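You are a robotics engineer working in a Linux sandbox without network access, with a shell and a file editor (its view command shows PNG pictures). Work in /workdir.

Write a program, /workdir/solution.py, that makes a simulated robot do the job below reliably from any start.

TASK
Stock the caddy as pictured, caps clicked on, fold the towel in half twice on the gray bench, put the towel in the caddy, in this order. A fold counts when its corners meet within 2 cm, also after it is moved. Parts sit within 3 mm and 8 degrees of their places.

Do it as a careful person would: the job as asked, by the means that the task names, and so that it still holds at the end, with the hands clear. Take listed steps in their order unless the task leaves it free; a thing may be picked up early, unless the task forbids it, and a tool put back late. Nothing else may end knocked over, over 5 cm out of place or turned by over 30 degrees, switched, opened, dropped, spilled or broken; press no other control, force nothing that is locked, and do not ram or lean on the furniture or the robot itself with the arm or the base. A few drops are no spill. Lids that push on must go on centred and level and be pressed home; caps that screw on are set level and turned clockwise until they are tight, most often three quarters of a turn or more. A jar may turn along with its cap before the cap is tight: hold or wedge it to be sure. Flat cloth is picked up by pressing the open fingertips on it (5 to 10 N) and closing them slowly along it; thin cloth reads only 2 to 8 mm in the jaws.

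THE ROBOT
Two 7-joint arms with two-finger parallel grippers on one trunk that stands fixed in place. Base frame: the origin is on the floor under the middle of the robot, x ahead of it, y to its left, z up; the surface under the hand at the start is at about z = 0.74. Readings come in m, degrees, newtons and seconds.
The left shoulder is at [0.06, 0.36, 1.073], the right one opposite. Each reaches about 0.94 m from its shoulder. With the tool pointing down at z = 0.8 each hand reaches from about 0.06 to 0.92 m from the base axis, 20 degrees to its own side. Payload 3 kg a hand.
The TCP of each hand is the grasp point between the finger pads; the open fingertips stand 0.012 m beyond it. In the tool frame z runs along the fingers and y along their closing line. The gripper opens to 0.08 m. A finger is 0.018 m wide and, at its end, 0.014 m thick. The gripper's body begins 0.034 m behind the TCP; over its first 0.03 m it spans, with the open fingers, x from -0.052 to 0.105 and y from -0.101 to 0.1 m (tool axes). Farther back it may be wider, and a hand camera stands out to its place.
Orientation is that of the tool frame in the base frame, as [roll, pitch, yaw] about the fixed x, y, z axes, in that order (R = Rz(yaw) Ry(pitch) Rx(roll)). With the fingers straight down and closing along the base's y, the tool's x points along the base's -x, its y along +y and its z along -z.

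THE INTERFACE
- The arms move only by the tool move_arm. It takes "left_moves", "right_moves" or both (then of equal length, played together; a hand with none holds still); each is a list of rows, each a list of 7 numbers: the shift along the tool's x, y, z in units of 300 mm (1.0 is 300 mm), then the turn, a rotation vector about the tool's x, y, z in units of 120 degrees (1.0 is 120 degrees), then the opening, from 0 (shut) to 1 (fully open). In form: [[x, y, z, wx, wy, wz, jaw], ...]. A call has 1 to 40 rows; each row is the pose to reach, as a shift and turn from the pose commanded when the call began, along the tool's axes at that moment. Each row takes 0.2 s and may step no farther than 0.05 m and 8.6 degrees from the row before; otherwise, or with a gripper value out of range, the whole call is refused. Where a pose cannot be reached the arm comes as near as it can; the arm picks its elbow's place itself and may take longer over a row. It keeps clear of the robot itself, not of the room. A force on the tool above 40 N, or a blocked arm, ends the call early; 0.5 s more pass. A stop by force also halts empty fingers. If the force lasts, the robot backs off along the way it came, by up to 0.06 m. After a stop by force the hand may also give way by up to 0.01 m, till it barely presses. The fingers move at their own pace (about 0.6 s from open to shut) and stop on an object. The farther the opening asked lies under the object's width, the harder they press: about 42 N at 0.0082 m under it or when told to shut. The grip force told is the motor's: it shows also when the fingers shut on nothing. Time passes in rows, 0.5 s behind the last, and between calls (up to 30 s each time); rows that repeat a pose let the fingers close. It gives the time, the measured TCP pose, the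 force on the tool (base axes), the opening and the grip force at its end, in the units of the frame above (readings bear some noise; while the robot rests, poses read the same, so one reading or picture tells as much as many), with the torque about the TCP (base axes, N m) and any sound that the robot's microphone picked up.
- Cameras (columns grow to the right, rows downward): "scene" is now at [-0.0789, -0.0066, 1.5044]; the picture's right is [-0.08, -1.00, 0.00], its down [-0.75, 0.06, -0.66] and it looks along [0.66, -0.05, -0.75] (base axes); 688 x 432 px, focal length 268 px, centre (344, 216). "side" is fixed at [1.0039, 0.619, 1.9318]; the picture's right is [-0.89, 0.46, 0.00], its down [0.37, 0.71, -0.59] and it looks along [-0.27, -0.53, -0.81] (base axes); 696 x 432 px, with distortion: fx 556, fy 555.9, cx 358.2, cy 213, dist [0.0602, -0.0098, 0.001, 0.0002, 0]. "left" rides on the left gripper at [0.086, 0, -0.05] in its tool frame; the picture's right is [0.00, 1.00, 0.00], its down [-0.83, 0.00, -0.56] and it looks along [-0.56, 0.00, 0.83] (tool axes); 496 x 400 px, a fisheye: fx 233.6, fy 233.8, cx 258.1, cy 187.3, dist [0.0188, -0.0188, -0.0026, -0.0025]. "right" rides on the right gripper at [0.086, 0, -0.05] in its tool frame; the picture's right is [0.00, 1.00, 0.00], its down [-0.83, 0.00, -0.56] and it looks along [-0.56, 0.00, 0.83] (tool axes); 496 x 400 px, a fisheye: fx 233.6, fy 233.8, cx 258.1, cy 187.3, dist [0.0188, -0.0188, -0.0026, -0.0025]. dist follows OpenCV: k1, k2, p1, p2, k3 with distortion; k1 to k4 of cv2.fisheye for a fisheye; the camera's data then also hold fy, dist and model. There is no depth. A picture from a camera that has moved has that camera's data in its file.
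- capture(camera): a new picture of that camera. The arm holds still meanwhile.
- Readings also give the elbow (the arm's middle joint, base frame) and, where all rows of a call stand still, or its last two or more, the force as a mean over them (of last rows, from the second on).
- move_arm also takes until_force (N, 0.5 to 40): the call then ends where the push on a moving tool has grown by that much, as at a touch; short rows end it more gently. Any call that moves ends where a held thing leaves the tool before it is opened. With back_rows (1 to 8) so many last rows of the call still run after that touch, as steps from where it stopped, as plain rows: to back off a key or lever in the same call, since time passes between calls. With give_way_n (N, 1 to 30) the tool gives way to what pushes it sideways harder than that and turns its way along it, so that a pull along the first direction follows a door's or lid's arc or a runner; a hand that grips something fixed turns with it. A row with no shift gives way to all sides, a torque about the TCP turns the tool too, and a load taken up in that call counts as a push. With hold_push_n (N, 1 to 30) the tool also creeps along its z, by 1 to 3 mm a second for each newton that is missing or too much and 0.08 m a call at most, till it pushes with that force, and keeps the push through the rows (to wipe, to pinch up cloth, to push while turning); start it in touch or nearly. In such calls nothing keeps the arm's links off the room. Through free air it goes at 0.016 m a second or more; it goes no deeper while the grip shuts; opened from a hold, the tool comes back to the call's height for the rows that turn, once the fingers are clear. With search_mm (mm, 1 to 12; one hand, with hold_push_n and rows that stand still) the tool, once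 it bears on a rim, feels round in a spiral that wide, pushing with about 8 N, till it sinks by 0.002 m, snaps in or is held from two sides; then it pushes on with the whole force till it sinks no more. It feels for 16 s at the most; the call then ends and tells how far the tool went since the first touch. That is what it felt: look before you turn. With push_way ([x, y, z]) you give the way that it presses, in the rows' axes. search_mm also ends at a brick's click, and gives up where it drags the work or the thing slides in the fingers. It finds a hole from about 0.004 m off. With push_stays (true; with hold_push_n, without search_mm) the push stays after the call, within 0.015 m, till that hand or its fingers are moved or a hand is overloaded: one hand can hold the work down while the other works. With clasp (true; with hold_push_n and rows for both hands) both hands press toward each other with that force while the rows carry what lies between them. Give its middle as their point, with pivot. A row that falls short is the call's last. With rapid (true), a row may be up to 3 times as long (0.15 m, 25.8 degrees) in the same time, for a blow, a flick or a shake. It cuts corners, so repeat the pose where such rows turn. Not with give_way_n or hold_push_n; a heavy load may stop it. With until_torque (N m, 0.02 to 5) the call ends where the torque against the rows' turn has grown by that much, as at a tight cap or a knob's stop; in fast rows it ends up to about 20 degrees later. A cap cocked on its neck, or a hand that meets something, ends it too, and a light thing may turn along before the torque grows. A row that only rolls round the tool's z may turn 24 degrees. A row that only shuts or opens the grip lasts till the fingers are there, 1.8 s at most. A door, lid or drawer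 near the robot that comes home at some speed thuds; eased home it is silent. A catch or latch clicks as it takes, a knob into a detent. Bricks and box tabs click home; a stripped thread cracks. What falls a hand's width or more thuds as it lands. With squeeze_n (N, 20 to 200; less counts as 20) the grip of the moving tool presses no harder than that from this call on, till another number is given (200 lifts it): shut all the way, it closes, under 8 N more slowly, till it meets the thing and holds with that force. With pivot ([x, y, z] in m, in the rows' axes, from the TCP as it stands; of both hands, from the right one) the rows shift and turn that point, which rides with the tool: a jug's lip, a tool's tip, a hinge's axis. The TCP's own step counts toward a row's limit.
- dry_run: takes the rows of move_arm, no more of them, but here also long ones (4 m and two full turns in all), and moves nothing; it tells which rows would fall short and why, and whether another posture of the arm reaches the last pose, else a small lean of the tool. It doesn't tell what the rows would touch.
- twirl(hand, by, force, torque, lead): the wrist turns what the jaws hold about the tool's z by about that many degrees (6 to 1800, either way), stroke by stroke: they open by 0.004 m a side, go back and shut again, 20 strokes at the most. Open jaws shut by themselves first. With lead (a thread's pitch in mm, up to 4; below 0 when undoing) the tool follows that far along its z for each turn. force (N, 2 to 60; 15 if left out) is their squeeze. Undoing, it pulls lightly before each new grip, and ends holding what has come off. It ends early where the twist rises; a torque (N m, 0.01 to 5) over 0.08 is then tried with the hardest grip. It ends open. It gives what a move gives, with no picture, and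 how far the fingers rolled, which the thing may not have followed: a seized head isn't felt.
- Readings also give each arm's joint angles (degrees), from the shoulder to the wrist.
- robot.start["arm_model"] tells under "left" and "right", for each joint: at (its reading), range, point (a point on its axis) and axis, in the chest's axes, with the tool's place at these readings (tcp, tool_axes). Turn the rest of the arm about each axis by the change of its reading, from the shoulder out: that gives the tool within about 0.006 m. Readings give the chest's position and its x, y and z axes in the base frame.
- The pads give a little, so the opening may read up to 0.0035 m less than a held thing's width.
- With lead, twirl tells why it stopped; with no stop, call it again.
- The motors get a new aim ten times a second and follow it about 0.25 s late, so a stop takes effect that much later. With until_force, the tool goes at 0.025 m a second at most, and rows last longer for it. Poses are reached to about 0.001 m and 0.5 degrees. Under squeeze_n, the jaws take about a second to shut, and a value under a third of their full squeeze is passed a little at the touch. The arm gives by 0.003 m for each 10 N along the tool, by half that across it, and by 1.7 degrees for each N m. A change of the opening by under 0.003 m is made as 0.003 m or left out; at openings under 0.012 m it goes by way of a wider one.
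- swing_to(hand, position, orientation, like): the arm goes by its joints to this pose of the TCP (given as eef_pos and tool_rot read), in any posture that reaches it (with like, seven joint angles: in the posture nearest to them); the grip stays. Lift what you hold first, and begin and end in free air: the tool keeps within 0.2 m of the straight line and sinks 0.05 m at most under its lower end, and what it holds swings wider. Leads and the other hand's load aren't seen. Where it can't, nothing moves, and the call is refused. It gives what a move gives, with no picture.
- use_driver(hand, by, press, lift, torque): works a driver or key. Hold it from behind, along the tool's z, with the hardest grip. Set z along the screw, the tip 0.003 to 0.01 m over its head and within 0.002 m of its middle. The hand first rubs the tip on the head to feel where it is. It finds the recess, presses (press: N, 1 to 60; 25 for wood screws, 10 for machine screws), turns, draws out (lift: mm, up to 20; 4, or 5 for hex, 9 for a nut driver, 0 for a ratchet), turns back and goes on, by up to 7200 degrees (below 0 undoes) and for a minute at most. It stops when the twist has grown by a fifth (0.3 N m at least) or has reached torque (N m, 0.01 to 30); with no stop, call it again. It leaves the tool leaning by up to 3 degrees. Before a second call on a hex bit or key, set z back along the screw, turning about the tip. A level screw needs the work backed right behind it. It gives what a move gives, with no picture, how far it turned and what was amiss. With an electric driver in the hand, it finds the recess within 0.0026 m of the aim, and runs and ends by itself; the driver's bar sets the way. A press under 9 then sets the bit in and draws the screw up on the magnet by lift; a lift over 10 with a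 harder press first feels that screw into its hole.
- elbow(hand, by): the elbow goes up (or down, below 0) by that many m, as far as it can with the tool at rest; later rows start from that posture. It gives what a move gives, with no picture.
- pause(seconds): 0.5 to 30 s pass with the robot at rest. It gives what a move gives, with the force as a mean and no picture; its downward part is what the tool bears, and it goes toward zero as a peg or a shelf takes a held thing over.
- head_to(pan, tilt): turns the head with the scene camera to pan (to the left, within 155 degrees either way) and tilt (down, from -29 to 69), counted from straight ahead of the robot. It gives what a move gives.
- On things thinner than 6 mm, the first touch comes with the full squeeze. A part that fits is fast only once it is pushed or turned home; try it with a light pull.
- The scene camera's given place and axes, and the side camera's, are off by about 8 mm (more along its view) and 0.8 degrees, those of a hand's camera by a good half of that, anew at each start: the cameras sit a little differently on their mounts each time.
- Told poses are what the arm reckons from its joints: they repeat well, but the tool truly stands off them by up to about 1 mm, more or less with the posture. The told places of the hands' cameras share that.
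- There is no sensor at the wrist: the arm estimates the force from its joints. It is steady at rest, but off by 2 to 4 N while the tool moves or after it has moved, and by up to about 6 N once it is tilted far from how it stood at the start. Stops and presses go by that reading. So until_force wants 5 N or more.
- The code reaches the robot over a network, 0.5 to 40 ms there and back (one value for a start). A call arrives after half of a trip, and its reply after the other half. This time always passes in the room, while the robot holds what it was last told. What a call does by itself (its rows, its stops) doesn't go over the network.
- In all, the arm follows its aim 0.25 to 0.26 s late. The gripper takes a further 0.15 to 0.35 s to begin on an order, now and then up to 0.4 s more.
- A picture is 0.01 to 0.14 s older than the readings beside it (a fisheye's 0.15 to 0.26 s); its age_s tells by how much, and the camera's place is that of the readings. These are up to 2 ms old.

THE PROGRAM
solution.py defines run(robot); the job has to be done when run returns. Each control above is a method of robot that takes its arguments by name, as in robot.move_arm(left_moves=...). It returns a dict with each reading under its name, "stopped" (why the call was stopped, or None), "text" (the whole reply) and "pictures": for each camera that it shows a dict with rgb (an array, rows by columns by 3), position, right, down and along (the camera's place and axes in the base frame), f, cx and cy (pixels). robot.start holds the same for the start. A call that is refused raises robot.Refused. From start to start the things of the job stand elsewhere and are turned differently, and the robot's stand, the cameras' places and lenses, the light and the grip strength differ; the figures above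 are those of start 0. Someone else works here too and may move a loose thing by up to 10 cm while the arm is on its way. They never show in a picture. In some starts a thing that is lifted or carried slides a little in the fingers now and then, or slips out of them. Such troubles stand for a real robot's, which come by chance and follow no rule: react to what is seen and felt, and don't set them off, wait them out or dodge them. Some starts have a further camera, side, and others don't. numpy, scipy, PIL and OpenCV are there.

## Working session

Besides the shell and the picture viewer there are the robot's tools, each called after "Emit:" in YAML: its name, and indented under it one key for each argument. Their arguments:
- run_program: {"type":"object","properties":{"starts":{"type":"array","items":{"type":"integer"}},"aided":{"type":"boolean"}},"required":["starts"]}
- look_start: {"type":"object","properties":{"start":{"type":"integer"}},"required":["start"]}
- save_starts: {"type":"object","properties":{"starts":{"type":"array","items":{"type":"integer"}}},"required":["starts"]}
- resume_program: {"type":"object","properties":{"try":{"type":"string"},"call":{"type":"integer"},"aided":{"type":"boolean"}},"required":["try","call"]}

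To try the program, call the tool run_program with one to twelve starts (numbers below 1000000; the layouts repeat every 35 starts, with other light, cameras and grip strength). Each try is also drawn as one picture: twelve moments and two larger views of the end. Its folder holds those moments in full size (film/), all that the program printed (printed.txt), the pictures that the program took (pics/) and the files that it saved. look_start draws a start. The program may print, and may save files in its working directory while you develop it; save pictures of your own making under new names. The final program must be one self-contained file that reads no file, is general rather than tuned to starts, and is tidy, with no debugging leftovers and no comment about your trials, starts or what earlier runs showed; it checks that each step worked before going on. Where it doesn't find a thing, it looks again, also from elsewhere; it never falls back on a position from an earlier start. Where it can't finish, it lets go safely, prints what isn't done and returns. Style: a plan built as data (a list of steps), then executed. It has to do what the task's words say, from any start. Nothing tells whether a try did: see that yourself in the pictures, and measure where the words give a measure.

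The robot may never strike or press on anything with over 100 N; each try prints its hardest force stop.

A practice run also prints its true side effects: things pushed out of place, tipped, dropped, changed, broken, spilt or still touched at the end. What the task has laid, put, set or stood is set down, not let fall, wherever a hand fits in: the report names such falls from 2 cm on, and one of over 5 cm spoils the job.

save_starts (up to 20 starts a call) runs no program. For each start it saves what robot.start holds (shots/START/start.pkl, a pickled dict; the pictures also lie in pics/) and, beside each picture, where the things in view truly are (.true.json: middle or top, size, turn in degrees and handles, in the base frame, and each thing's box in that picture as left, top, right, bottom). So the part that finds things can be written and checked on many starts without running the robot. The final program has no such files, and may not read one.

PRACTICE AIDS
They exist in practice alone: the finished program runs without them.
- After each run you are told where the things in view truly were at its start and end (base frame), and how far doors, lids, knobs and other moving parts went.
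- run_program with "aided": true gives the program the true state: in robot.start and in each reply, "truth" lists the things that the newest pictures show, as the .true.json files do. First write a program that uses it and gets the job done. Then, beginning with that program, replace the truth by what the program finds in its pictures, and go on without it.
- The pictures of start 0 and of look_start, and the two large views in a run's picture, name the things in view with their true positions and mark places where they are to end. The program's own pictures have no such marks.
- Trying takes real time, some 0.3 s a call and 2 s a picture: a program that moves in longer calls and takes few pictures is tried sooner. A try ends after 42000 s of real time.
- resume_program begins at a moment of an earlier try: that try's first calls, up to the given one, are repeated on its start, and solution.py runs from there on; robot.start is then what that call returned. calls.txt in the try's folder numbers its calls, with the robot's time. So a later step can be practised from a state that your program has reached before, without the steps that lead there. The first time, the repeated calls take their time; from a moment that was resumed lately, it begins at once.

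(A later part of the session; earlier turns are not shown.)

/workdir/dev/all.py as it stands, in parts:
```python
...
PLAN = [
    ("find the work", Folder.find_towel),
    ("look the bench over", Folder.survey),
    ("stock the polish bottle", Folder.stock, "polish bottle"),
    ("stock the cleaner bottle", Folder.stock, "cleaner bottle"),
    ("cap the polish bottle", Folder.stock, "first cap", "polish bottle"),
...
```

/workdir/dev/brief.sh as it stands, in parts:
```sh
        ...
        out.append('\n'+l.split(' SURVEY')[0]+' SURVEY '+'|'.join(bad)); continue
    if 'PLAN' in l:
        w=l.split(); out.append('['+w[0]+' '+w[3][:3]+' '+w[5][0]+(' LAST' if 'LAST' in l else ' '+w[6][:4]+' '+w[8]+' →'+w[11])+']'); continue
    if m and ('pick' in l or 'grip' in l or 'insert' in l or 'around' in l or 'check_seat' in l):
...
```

```bash
cd /workdir; python - <<'E'
p='dev/brief.sh'; s=open(p).read()
a=s.index("        w=l.split(); out.append"); b=s.index("\n",a)
s=s[:a]+"        w=l.split(); out.append('['+w[0]+' '+w[3][:3]+' '+w[5][0]+(' LAST' if 'LAST' in l else ' '+w[6][:4]+' '+w[8]+' →'+w[11])+']'); continue"+s[b:]
s=s.replace("    if 'PLAN' in l:","    if '  towel [' in l: break\n    if ' PLAN ' in l:")
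open(p,'w').write(s)
E
for s in 21 18 8; do dev/brief.sh 051_start$s | cut -c1-260; done
```

```text
== 051_start21
#31 t33 SURVEY  [#38 pol r LAST] 
  #53 grip q0.88 d[4.6,0.0,-0.4] 7.6° guess e[-1.0,-6.0,-0.6] t0/6 y-1 w 0.0347
 [#67 cle r LAST] 
  #84 t141 search: [-0.0021, 0.0012, -0.0021] | stopped in row 1 (right hand): the force on the tool passed its limit at 55 N (the readings are from
  #88 grip q0.59 d[2.9,0.1,-2.2] 7.6° guess e[0.6,4.4,-2.3] t0/7 y5 w 0.0346
 [#102 fir l set_ 0>0 →0] [#122 fir r LAST] SNAP [#148 sec r LAST] 
  #165 t292 search: [0.0018, -0.0032, -0.0016]
  #166 t293 TROUBLE cap the cleaner bottle: the second cap does not go in
#202 t344 SURVEY  [#209 sec r LAST] SNAP [#227 red l set_ 20>70 →0] 
  #236 t414 left hand out of reach, approached as far as the arm can: row 26 (row 26: joint 1, 2 at its end (1 is at the shoulder); short by 0.004 m and 5.0 degrees)
  #241 grip q0.84 d[-5.3,0.4,5.2] 5.1° guess e[-0.3,0.3,-0.1] t0/180 w 0.0385
 [#251 red r LAST] 
  #255 pick q0.68 d[-1.8,2.7,0.1] 1.9° red block e[-0.9,2.3,-1.1] t0/175
  #262 grip q0.86 d[-1.6,1.2,-2.3] 7.1° guess e[1.6,1.5,-0.8] t0/178 w 0.0243
  #265 grip q0.79 d[0.1,-0.5,-0.1] 0.7° guess e[0.2,2.6,1.7] t1/172 w 0.0243
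  #268 t485 search: [-0.0058, -0.0014, -0.0053]
  #273 t493 TROUBLE stock the red block: the red block is not in its seat
#304 t528 SURVEY  red block None  
  #304 t528 TROUBLE stock the red block: the red block is not in sight
#336 t568 SURVEY  red block None  
  #336 t568 TROUBLE stock the red block: the red block is not in sight
#375 t625 SURVEY  red block None  
  #375 t625 TROUBLE stock the red block: the red block is not in sight
  #375 t625 TROUBLE Not done: stock the red block, stock the blue block, look at the towel, fold the towel in half, fold it in half again, slide it next to the caddy, draw it into the caddy, l
  R 21
  END calls 376 cpu 53
== 051_start18
#31 t33 SURVEY  [#31 pol l set_ 25>70 →0] [#52 pol r LAST] [#73 cle l set_ 55>35 →0] [#94 cle r LAST] 
  #111 t190 search: [-0.0017, -0.0001, -0.0169] sank
 [#123 fir r LAST] SNAP [#149 sec r set_ 0>0 →90] [#169 sec l set_ 20>56 →14] 
  #178 t333 left hand out of reach, approached as far as the arm can: row 22 (row 22: joint 1 at its end (1 is at the shoulder); short by 0.011 m and 9.0 degrees)
  #183 grip q0.81 d[-1.2,0.9,0.5] 0.9° guess e[-0.9,-0.5,-2.3] t14/14 w 0.0248
 [#193 sec r LAST] 
  #204 grip q0.69 d[2.2,-0.0,-1.6] 9.0° guess e[2.3,-1.0,-0.8] t0/6 w 0.025
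  #204 t380 TROUBLE cap the cleaner bottle: the second cap does not go in
#240 t428 SURVEY  [#247 sec r LAST] SNAP [#265 red r LAST] 
  #281 t521 search: [0.0007, 0.002, 0.0001] | stopped in row 1 (right hand): the force on the tool passed its limit at 48 N (the readings are from a
 [#286 blu r LAST]
== 051_start8
#31 t33 SURVEY  [#31 pol r set_ 15>15 →90] [#52 pol l set_ 50>40 →0] [#73 pol r LAST] 
  #90 t158 search: [-0.0018, 0.0023, -0.0169] sank
 [#102 cle r LAST] 
  #116 grip q0.59 d[0.7,-0.2,-0.2] 0.1° guess e[1.8,-2.4,-0.2] t0/2 y-3 w 0.0342
  #119 t217 right hand out of reach, approached as far as the arm can: row 1 (row 1: joint 4 at its end (1 is at the shoulder); short by 0.0 m and 0.0 degrees) | the right tool went s
  #124 t224 TROUBLE stock the cleaner bottle: the cleaner bottle is not in its seat
  #146 t250 left hand out of reach, approached as far as the arm can: row 12 (row 12: joint 1 at its end (1 is at the shoulder); short by 0.008 m and 8.0 degrees)
#161 t269 SURVEY  
  #168 t292   around cleaner bottle e[0.2,3.7,5.5] t0/0 y-17 ±4
 [#168 cle r LAST] 
  #171 pick q0.45 d[-1.0,-1.0,-0.1] 0.3° cleaner bottle e[-0.8,2.7,5.4] t0/0 y-17
  #178 grip q0.90 d[-6.2,0.1,5.9] 1.1° guess e[-1.8,2.3,6.6] t0/0 y-17 w 0.034
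 [#194 fir r LAST] SNAP [#219 sec r LAST] SNAP [#238 red r LAST] [#258 blu l set_ 45>45 →0] 
  #269 grip q0.87 d[-1.4,-1.0,-1.1] 1.4° guess e[0.0,1.2,-0.9] t0/180 w 0.024
 [#279 blu r LAST] 
  #290 grip q0.73 d[-1.1,-0.1,-0.4] 1.3° guess e[0.1,0.8,-0.8] t1/180 w 0.024
  #293 grip q0.71 d[-1.1,-0.2,-0.5] 1.9° guess e[0.2,0.1,-1.3] t1/180 w 0.024
  #296 t519 search: [-0.0011, 0.0009, -0.017] sank
```

```bash
cd /workdir && wc -l src/*.py && cat src/a_geom.py src/b_camera.py
```

```text
  175 src/a_geom.py
  209 src/b_camera.py
  251 src/c_shapes.py
  110 src/d_motion.py
  267 src/e_scene.py
  429 src/f_stock.py
  331 src/g_cloth.py
   42 src/h_plan.py
 1814 total
"""Stock the caddy, fold the towel in half twice on the bench and lay it in the caddy."""
import copy
import dataclasses
import itertools

import cv2
import numpy as np
from scipy import ndimage, optimize, spatial
from scipy.spatial.transform import Rotation

X, Y, Z = np.eye(3)
HANDS = ("left", "right")
OTHER = {"left": "right", "right": "left"}
SIDE = {"left": 1, "right": -1}
BENCH = 0.74
OPEN = 0.08


# ---------------------------------------------------------------- geometry

def ramp(value, zero, one):
    return np.clip((value - zero) / (one - zero), 0, 1)


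def unit(v):
    v = np.asarray(v, float)
    return v / np.linalg.norm(v, axis=-1, keepdims=True)


def norm(v):
    return np.linalg.norm(v, axis=-1)


def level(v):
    """The horizontal unit vector along v."""
    return unit([v[0], v[1], 0.0])


def at_height(p, z):
    return np.array([p[0], p[1], z])


def turn(axis, degrees):
    return Rotation.from_rotvec(np.asarray(axis, float) * degrees, degrees=True).as_matrix()


def heading(degrees):
    return np.array([np.cos(np.radians(degrees)), np.sin(np.radians(degrees)), 0.0])


def bearing(v):
    return np.degrees(np.arctan2(v[1], v[0]))


def wrap(degrees, period=360.0):
    return (degrees + period / 2) % period - period / 2


def pose(p, rot):
    t = np.eye(4)
    t[:3, :3], t[:3, 3] = rot, p
    return t


def spun(axis, degrees):
    return pose((0, 0, 0), turn(axis, degrees))


def tilt_of(t):
    return np.degrees(np.arccos(np.clip(t[..., 2, 2], -1, 1)))


def shifted(t, by):
    return pose(t[:3, 3] + by, t[:3, :3])


def inverse(t):
    return pose(-t[:3, :3].T @ t[:3, 3], t[:3, :3].T)


def apply(t, points):
    return np.asarray(points) @ t[:3, :3].T + t[:3, 3]


def down(yaw=0.0, tilt=0.0):
    """Fingers down. At yaw 0 they close along y, the camera on the robot's side; tilt raises the camera."""
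    return turn(Z, yaw) @ np.diag([-1.0, 1.0, -1.0]) @ turn(Y, tilt)


def angle_between(a, b):
    return np.degrees(Rotation.from_matrix(a[:3, :3].T @ b[:3, :3]).magnitude())


def blend(a, b, s):
    spin = Rotation.from_matrix(a[:3, :3].T @ b[:3, :3]).as_rotvec()
    return pose(a[:3, 3] + (b[:3, 3] - a[:3, 3]) * s, a[:3, :3] @ Rotation.from_rotvec(spin * s).as_matrix())


class Arm:
    """Kinematics of one arm, for many postures at once; angles in radians."""

    def __init__(self, start, hand):
        model = start["arm_model"][hand]
        chest = pose(start["chest position"], np.array(start["chest axes"]).T)
        self.hand = hand
        self.zero = np.radians(model["at"])
        self.low, self.high = np.radians(model["range"]).T
        self.points = apply(chest, model["point"])
        self.axes = unit(np.array(model["axis"]) @ chest[:3, :3].T)
        self.tool = chest @ pose(model["tcp"], np.array(model["tool_axes"]).T)
        self.cross = np.array([np.cross(np.eye(3), a) for a in self.axes])
        self.base = self.points[0]

    def forward(self, q):
        """Tool rotations and places, and each joint's axis and point."""
        d = q - self.zero
        rot, pos = np.tile(np.eye(3), (len(q), 1, 1)), np.zeros((len(q), 3))
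        axes, points = [], []
        for i, k in enumerate(self.cross):
            axes.append(rot @ self.axes[i])
            points.append(rot @ self.points[i] + pos)
            step = np.eye(3) + np.sin(d[:, i, None, None]) * k + (1 - np.cos(d[:, i, None, None])) * (k @ k)
            rot = rot @ step
            pos = points[-1] - rot @ self.points[i]
        return rot @ self.tool[:3, :3], rot @ self.tool[:3, 3] + pos, np.stack(axes, 1), np.stack(points, 1)

    def cramped(self, targets):
        """From 0 to 1: how near the shoulder the wrist has to be, so that the elbow swings inward."""
        return ramp(norm(targets[:, :3, 3] - 0.2 * targets[:, :3, 2] - self.base), 0.37, 0.32)

    def seed(self, targets):
        """Elbow-up postures that face the targets, with the last joint turned to suit."""
        wrist = targets[:, :3, 3] - 0.2 * targets[:, :3, 2] - self.base
        inward = -SIDE[self.hand]
        swing = np.outer(self.cramped(targets), [-55 * inward, -70, 75 * inward, 55, 65 * inward, 0, 0])
        q = np.radians([0.0, 25, 0, 110, 0, 45, 0] + swing)
        q[:, 0] += np.arctan2(wrist[:, 1], wrist[:, 0]) * self.axes[0, 2]
        rot, _, axes, _ = self.forward(q)
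        want, have, spin = targets[:, :3, 0], rot[:, :, 0], axes[:, 6]
        roll = np.arctan2(np.sum(np.cross(have, want) * spin, 1), np.sum(have * want, 1))
        middle = (self.low[6] + self.high[6]) / 2
        q[:, 6] = wrap(roll - middle, 2 * np.pi) + middle
        return q

    def solve(self, targets, q=None, rounds=30):
        """Elbow-up postures for the targets, and the room (degrees) each leaves to the joints' ends."""
        targets = np.asarray(targets).reshape(-1, 4, 4)
        q = self.seed(targets) if q is None else np.array(np.broadcast_to(q, (len(targets), 7)))
        cramped = self.cramped(targets)
        for i in range(rounds + 1):
            rot, pos, axes, points = self.forward(q)
            spin = Rotation.from_matrix(targets[:, :3, :3] @ rot.transpose(0, 2, 1)).as_rotvec()
            error = np.hstack([targets[:, :3, 3] - pos, 0.3 * spin])
            if i == rounds:
                break
            jac = np.concatenate([np.cross(axes, pos[:, None] - points), 0.3 * axes], 2).transpose(0, 2, 1)
            jt = jac.transpose(0, 2, 1)
            inv = jt @ np.linalg.inv(jac @ jt + 2e-4 * np.eye(6))
            wish = np.zeros_like(q)
            if i < rounds - 6:
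                wish[:, 2] = -0.5 * q[:, 2] * (1 - cramped)
                wish[:, 4] = (-1.3 * SIDE[self.hand] - q[:, 4]) * cramped
            step = wish + (inv @ (error - (jac @ wish[..., None])[..., 0])[..., None])[..., 0]
            q = q + step * np.minimum(1, 0.4 / (np.abs(step).max(1, keepdims=True) + 1e-9))
        room = np.minimum(q - self.low, self.high - q)
        room[:, 3] = np.minimum(2 * room[:, 3], q[:, 3] - np.radians(30))
        return q, np.where(norm(error) < 0.001, np.degrees(room.min(1)), -1000 * norm(error))

    def drawn_in(self, tool):
        """The pose, brought as far toward the shoulder as it takes not to stretch the arm."""
        if norm(tool[:3, 3] - 0.2 * tool[:3, 2] - self.base) < 0.68:
            return tool
        tools = np.array([shifted(tool, level(self.base - tool[:3, 3]) * by) for by in np.arange(0, 0.2, 0.01)])
        q, room = self.solve(tools, rounds=15)
        return tools[np.argmax((q[:, 3] > np.radians(38)) & (room > -1))]


# ---------------------------------------------------------------- cameras

CAMERA = np.array([0.086, 0.0, -0.05])

# hue from, hue to, saturation from, saturation to
COLOURS = {"red": (-15, 15, 0.35, 1.1), "orange": (16, 32, 0.38, 1.1), "yellow": (34, 66, 0.47, 1.1),
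           "green": (68, 140, 0.17, 1.1), "blue": (195, 235, 0.22, 1.1), "wood": (28, 55, 0.16, 0.5)}
GLOSS = {"yellow": 0.2, "green": 0.2, "black": 1.0}


def lookup(image, pixels):
    """An image's values at any array of pixel places; nothing outside of it."""
    flat = np.reshape(pixels, (-1, 2)).astype(np.float32)
    rows = np.resize(flat, (len(flat) // 512 + 1, 512, 2))
    values = cv2.remap(image, rows, None, cv2.INTER_LINEAR).reshape(-1, *image.shape[2:])[:len(flat)]
    return values.reshape(np.shape(pixels)[:-1] + image.shape[2:])


class View:
    """One white-balanced picture with the place and lens of its camera."""

    def __init__(self, picture, hand=None, tool=None, opening=None):
        self.hand, self.tool, self.opening = hand, tool, opening
        self.eye = np.array(picture["position"], float)
        u, _, vt = np.linalg.svd(np.array([picture["right"], picture["down"], picture["along"]], float))
        self.axes = u @ vt
        self.focal = np.array([picture["f"], picture.get("fy", picture["f"])])
        self.centre = np.array([picture["cx"], picture["cy"]])
        self.fisheye = picture.get("model") == "fisheye"
        self.dist = np.array(picture["dist"][:4]) if self.fisheye else np.zeros(4)
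        rgb = cv2.GaussianBlur(np.asarray(picture["rgb"], np.float32) / 255, (0, 0), 0.6)
        high, low = rgb.max(2), rgb.min(2)
        gray = rgb[(high - low < 0.2 * high) & (low > 0.27) & (high < 0.96)]
        cast = np.median(gray / gray.max(1, keepdims=True), 0) if len(gray) > 100 else np.ones(3, np.float32)
        self.rgb = np.minimum(rgb / cast, 1)
        self.maps = {}

    def corrected(self, mount):
        """The same picture from a camera shifted (m) and turned (rad) along its own axes."""
        view = copy.copy(self)
        view.eye = self.eye + mount[:3] @ self.axes
        view.axes = Rotation.from_rotvec(mount[3:]).as_matrix() @ self.axes
        view.maps = {k: v for k, v in self.maps.items() if k != "clear"}
        return view

    def without(self, points):
        """The same picture, less the part that the points' hull covers."""
        view = copy.copy(self)
        hull = cv2.convexHull(self.project(points).round().astype(np.int32))
        view.maps = {**self.maps, "clear": cv2.erode(cv2.fillConvexPoly(self.map("clear").copy(), hull, 0), None)}
        return view

    def bend(self, angle):
        a, k = angle * angle, self.dist
        return angle * (1 + a * (k[0] + a * (k[1] + a * (k[2] + a * k[3]))))

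    def project(self, points):
        c = (np.asarray(points) - self.eye) @ self.axes.T
        r = np.maximum(np.hypot(c[..., 0], c[..., 1]), 1e-9)
        angle = np.minimum(np.arctan2(r, c[..., 2]), 1.4)
        radius = self.bend(angle) if self.fisheye else np.tan(angle)
        return c[..., :2] * (radius / r)[..., None] * self.focal + self.centre

    def rays(self, pixels):
        d = (np.asarray(pixels, float) - self.centre) / self.focal
        r = np.maximum(norm(d), 1e-9)
        angle = np.arctan(r)
        if self.fisheye:
            table = np.linspace(0, 1.4, 400)
            angle = np.interp(r, self.bend(table), table)
        return np.concatenate([d * (np.sin(angle) / r)[..., None], np.cos(angle)[..., None]], -1) @ self.axes

    def on_plane(self, pixels, z):
        d = self.rays(pixels)
        return self.eye + d * ((z - self.eye[2]) / np.minimum(d[..., 2], -1e-3))[..., None]

    def sample(self, name, points):
        return lookup(self.map(name), self.project(points))

    def map(self, name):
        """How well each pixel fits a colour's name, from 0 to 1."""
        if name not in self.maps:
            self.maps[name] = (self.uncovered() if name == "clear" else self.likeness(name)).astype(np.float32)
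        return self.maps[name]

    def likeness(self, name):
        hue, saturation, value = cv2.split(cv2.cvtColor(self.rgb, cv2.COLOR_RGB2HSV))
        if name == "light":
            return value
        if name == "shade":
            return np.sqrt(self.rgb)
        if name == "pale":
            return np.log(self.rgb[..., 2] + 0.05)
        if name in ("black", "white"):
            around = cv2.morphologyEx(cv2.blur(value, (3, 3)), cv2.MORPH_CLOSE, np.ones((61, 61), np.uint8))
            share = value / (cv2.blur(around, (15, 15)) + 0.01)
            if name == "white":
                return ramp(share, 0.6, 1.0) * ramp(saturation, 0.3, 0.2)
            return ramp(share, 0.85, 0.45) * ramp(saturation * (value + 0.1), 0.17, 0.11)
        first, last, low, high = COLOURS[name]
        off = abs(wrap(hue - (first + last) / 2)) - (last - first) / 2
        return (ramp(off, 2, -2) * ramp(saturation, low - 0.06, low + 0.06) * ramp(saturation, high + 0.05, high - 0.05)
                * ramp(value, 0.06, 0.14))

    def uncovered(self):
        """1 where neither the gripper nor the lens's rim is in the picture."""
        clear = np.zeros(self.rgb.shape[:2], np.uint8)
        if self.hand is None:
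            return clear + 1
        cv2.circle(clear, tuple(self.centre.astype(int).tolist()), 238, 1, -1)
        half = self.opening / 2
        links = [[(half - 0.0005, 0.009), (half + 0.015, 0.009), (half + 0.015, -0.01), (half - 0.0005, -0.01)],
                 [(half + 0.008, -0.008), (half + 0.016, -0.008), (half + 0.027, -0.024), (half + 0.027, -0.04),
                  (half + 0.01, -0.04)]]
        solids = [[(x, s * y, z) for x in (-0.0095, 0.0095) for y, z in link] for link in links for s in (-1, 1)]
        solids += [[(x, y + dy, -0.0335) for x in (-0.1, 0.0) for dy in (0, 0.02)] + [(0.02, y + dy, z)
                   for dy in (0, 0.02) for z in (-0.036, -0.1)] for y in np.arange(-0.14, 0.14, 0.02)]
        for solid in solids:
            corners = self.project(apply(self.tool, solid)).round().astype(np.int32)
            cv2.fillConvexPoly(clear, cv2.convexHull(corners), 0)
        return cv2.erode(clear, np.ones((3, 3), np.uint8), borderValue=0)

    def edges(self, colour, pixels, normals, reach, covered=False):
        """How far out along each normal the colour ends (with None, any colour), and how sure that is."""
        steps = np.arange(-reach - 2, reach + 2.01, 0.5)
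        lines = pixels[:, None] + normals[:, None] * steps[:, None]
        rgb = lookup(self.rgb, lines)
        jump = norm(rgb[:, 6:-2] - rgb[:, 2:-6])
        fall = np.ones_like(jump)
        if colour:
            own = lookup(self.map(colour), lines)
            fall = np.clip(own[:, :-8] - own[:, 8:], GLOSS.get(colour, 0), 1)
        if not covered:
            clear = lookup(self.map("clear"), lines) > 0.9
            fall = fall * clear[:, :-8] * clear[:, 8:]
        steps = steps[4:-4]
        best = np.argmax(np.sqrt(jump) * fall * (1 - 0.4 * (steps / reach) ** 2), 1)
        each = np.arange(len(pixels))
        near = abs(steps - steps[best, None]) <= 1.5
        peak = (jump * near).max(1, keepdims=True)
        share = np.maximum(jump - 0.7 * peak, 0) * near + 1e-9 * near
        return share @ steps / share.sum(1), ramp(peak[:, 0], 0.02, 0.08) * ramp(fall[each, best], 0.05, 0.4)

    def outline(self, colour, least=400):
        """Pixels and outward normals along the free rim of the colour's largest patch."""
        mask = cv2.morphologyEx((self.map(colour) > 0.5).astype(np.uint8), cv2.MORPH_OPEN, np.ones((3, 3), np.uint8))
        rims = [r for r in cv2.findContours(mask, cv2.RETR_EXTERNAL, cv2.CHAIN_APPROX_NONE)[0]
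                if cv2.contourArea(r) > least]
        if not rims:
            return np.zeros((0, 2)), np.zeros((0, 2))
        rim = ndimage.gaussian_filter1d(max(rims, key=cv2.contourArea)[:, 0].astype(float), 2, 0, mode="wrap")
        along = unit(np.roll(rim, -2, 0) - np.roll(rim, 2, 0) + 1e-9)
        normals = along[:, ::-1] * [-1, 1]
        offset, sure = self.edges(colour, rim, normals, 3)
        free = (sure > 0.5) & (lookup(self.map("clear"), rim + 5 * normals) > 0.9)
        return (rim + normals * offset[:, None])[free], normals[free]


# ---------------------------------------------------------------- the hand cameras' mounts

# Edges of the open finger pads in the tool frame, and the ways that lead off the pads.
PAD_EDGES = np.array([(0.009, s * y, z) for s in (-1, 1) for y, z in
                      [(0.0494, z) for z in np.linspace(-0.005, 0.005, 9)] +
                      [(y, 0.008) for y in np.linspace(0.0425, 0.047, 6)]])
PAD_WAYS = np.array([way for s in (-1, 1) for way in [s * Y] * 9 + [Z] * 6])


def calibrate(views):
    """The error of a hand camera's mount, from its own open fingers and the flat towel's rim in several views."""
    fingers = views[0].corrected(np.zeros(6))
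    fingers.rgb = np.mean([v.rgb / v.rgb.mean() / 2 for v in views], 0)
    fingers.maps = {"pad": -np.log(fingers.rgb.mean(2) + 0.02)}
    pads, ways = apply(fingers.tool, PAD_EDGES), PAD_WAYS @ fingers.tool[:3, :3].T
    shifts = np.mgrid[-12:12.1, -12:12.1, -25:25.1].reshape(3, -1).T / 1000
    seen = pads - (shifts @ fingers.axes)[:, None]
    contrast = np.clip(fingers.sample("pad", seen - 0.001 * ways) - fingers.sample("pad", seen + 0.001 * ways), -1, 0.8)
    mount = np.r_[shifts[np.argmax(contrast.sum(1))], 0, 0, 0]
    rims = [(v, *v.outline("orange")) for v in views]
    rims = [rim for rim in rims if len(rim[1]) > 50]

    def on_bench(mount, out=0.0):
        return [v.corrected(mount).on_plane(px + out * n, BENCH + 0.002)[:, :2] for v, px, n in rims]

    for limit in (0.012, 0.005, 0.003):
        view = fingers.corrected(mount)
        pixels = view.project(pads)
        normals = unit(view.project(pads + 0.001 * ways) - pixels)
        offset, sure = view.edges("pad", pixels, normals, 4, covered=True)
        marks = pixels + normals * offset[:, None]
        places = on_bench(mount)
        across = [unit(ndimage.gaussian_filter1d(p, 3, 0, order=1)[:, ::-1] + 1e-12) * [1, -1] for p in places]
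        scales = [abs(np.sum((q - p) * a, 1)) for p, q, a in zip(places, on_bench(mount, 1.0), across)]
        pairs = []
        for i, j in itertools.permutations(range(len(rims)), 2):
            gap, k = spatial.cKDTree(places[j]).query(places[i])
            alike = np.nonzero((gap < limit) & (np.sum(across[i] * across[j][k], 1) > 0.9))[0][::3]
            pairs.append((i, j, alike, k[alike]))

        def errors(mount):
            now = on_bench(mount)
            rim = [np.sum((now[i][a] - now[j][b]) * across[j][b], 1) / np.hypot(scales[i][a], scales[j][b])
                   for i, j, a, b in pairs]
            own = np.sum((fingers.corrected(mount).project(pads) - marks) * normals, 1) * sure
            return np.concatenate(rim + [np.tile(own, 20), mount / 0.01])

        mount = optimize.least_squares(errors, mount, loss="soft_l1", f_scale=0.5, x_scale=0.001).x
    return mount
```

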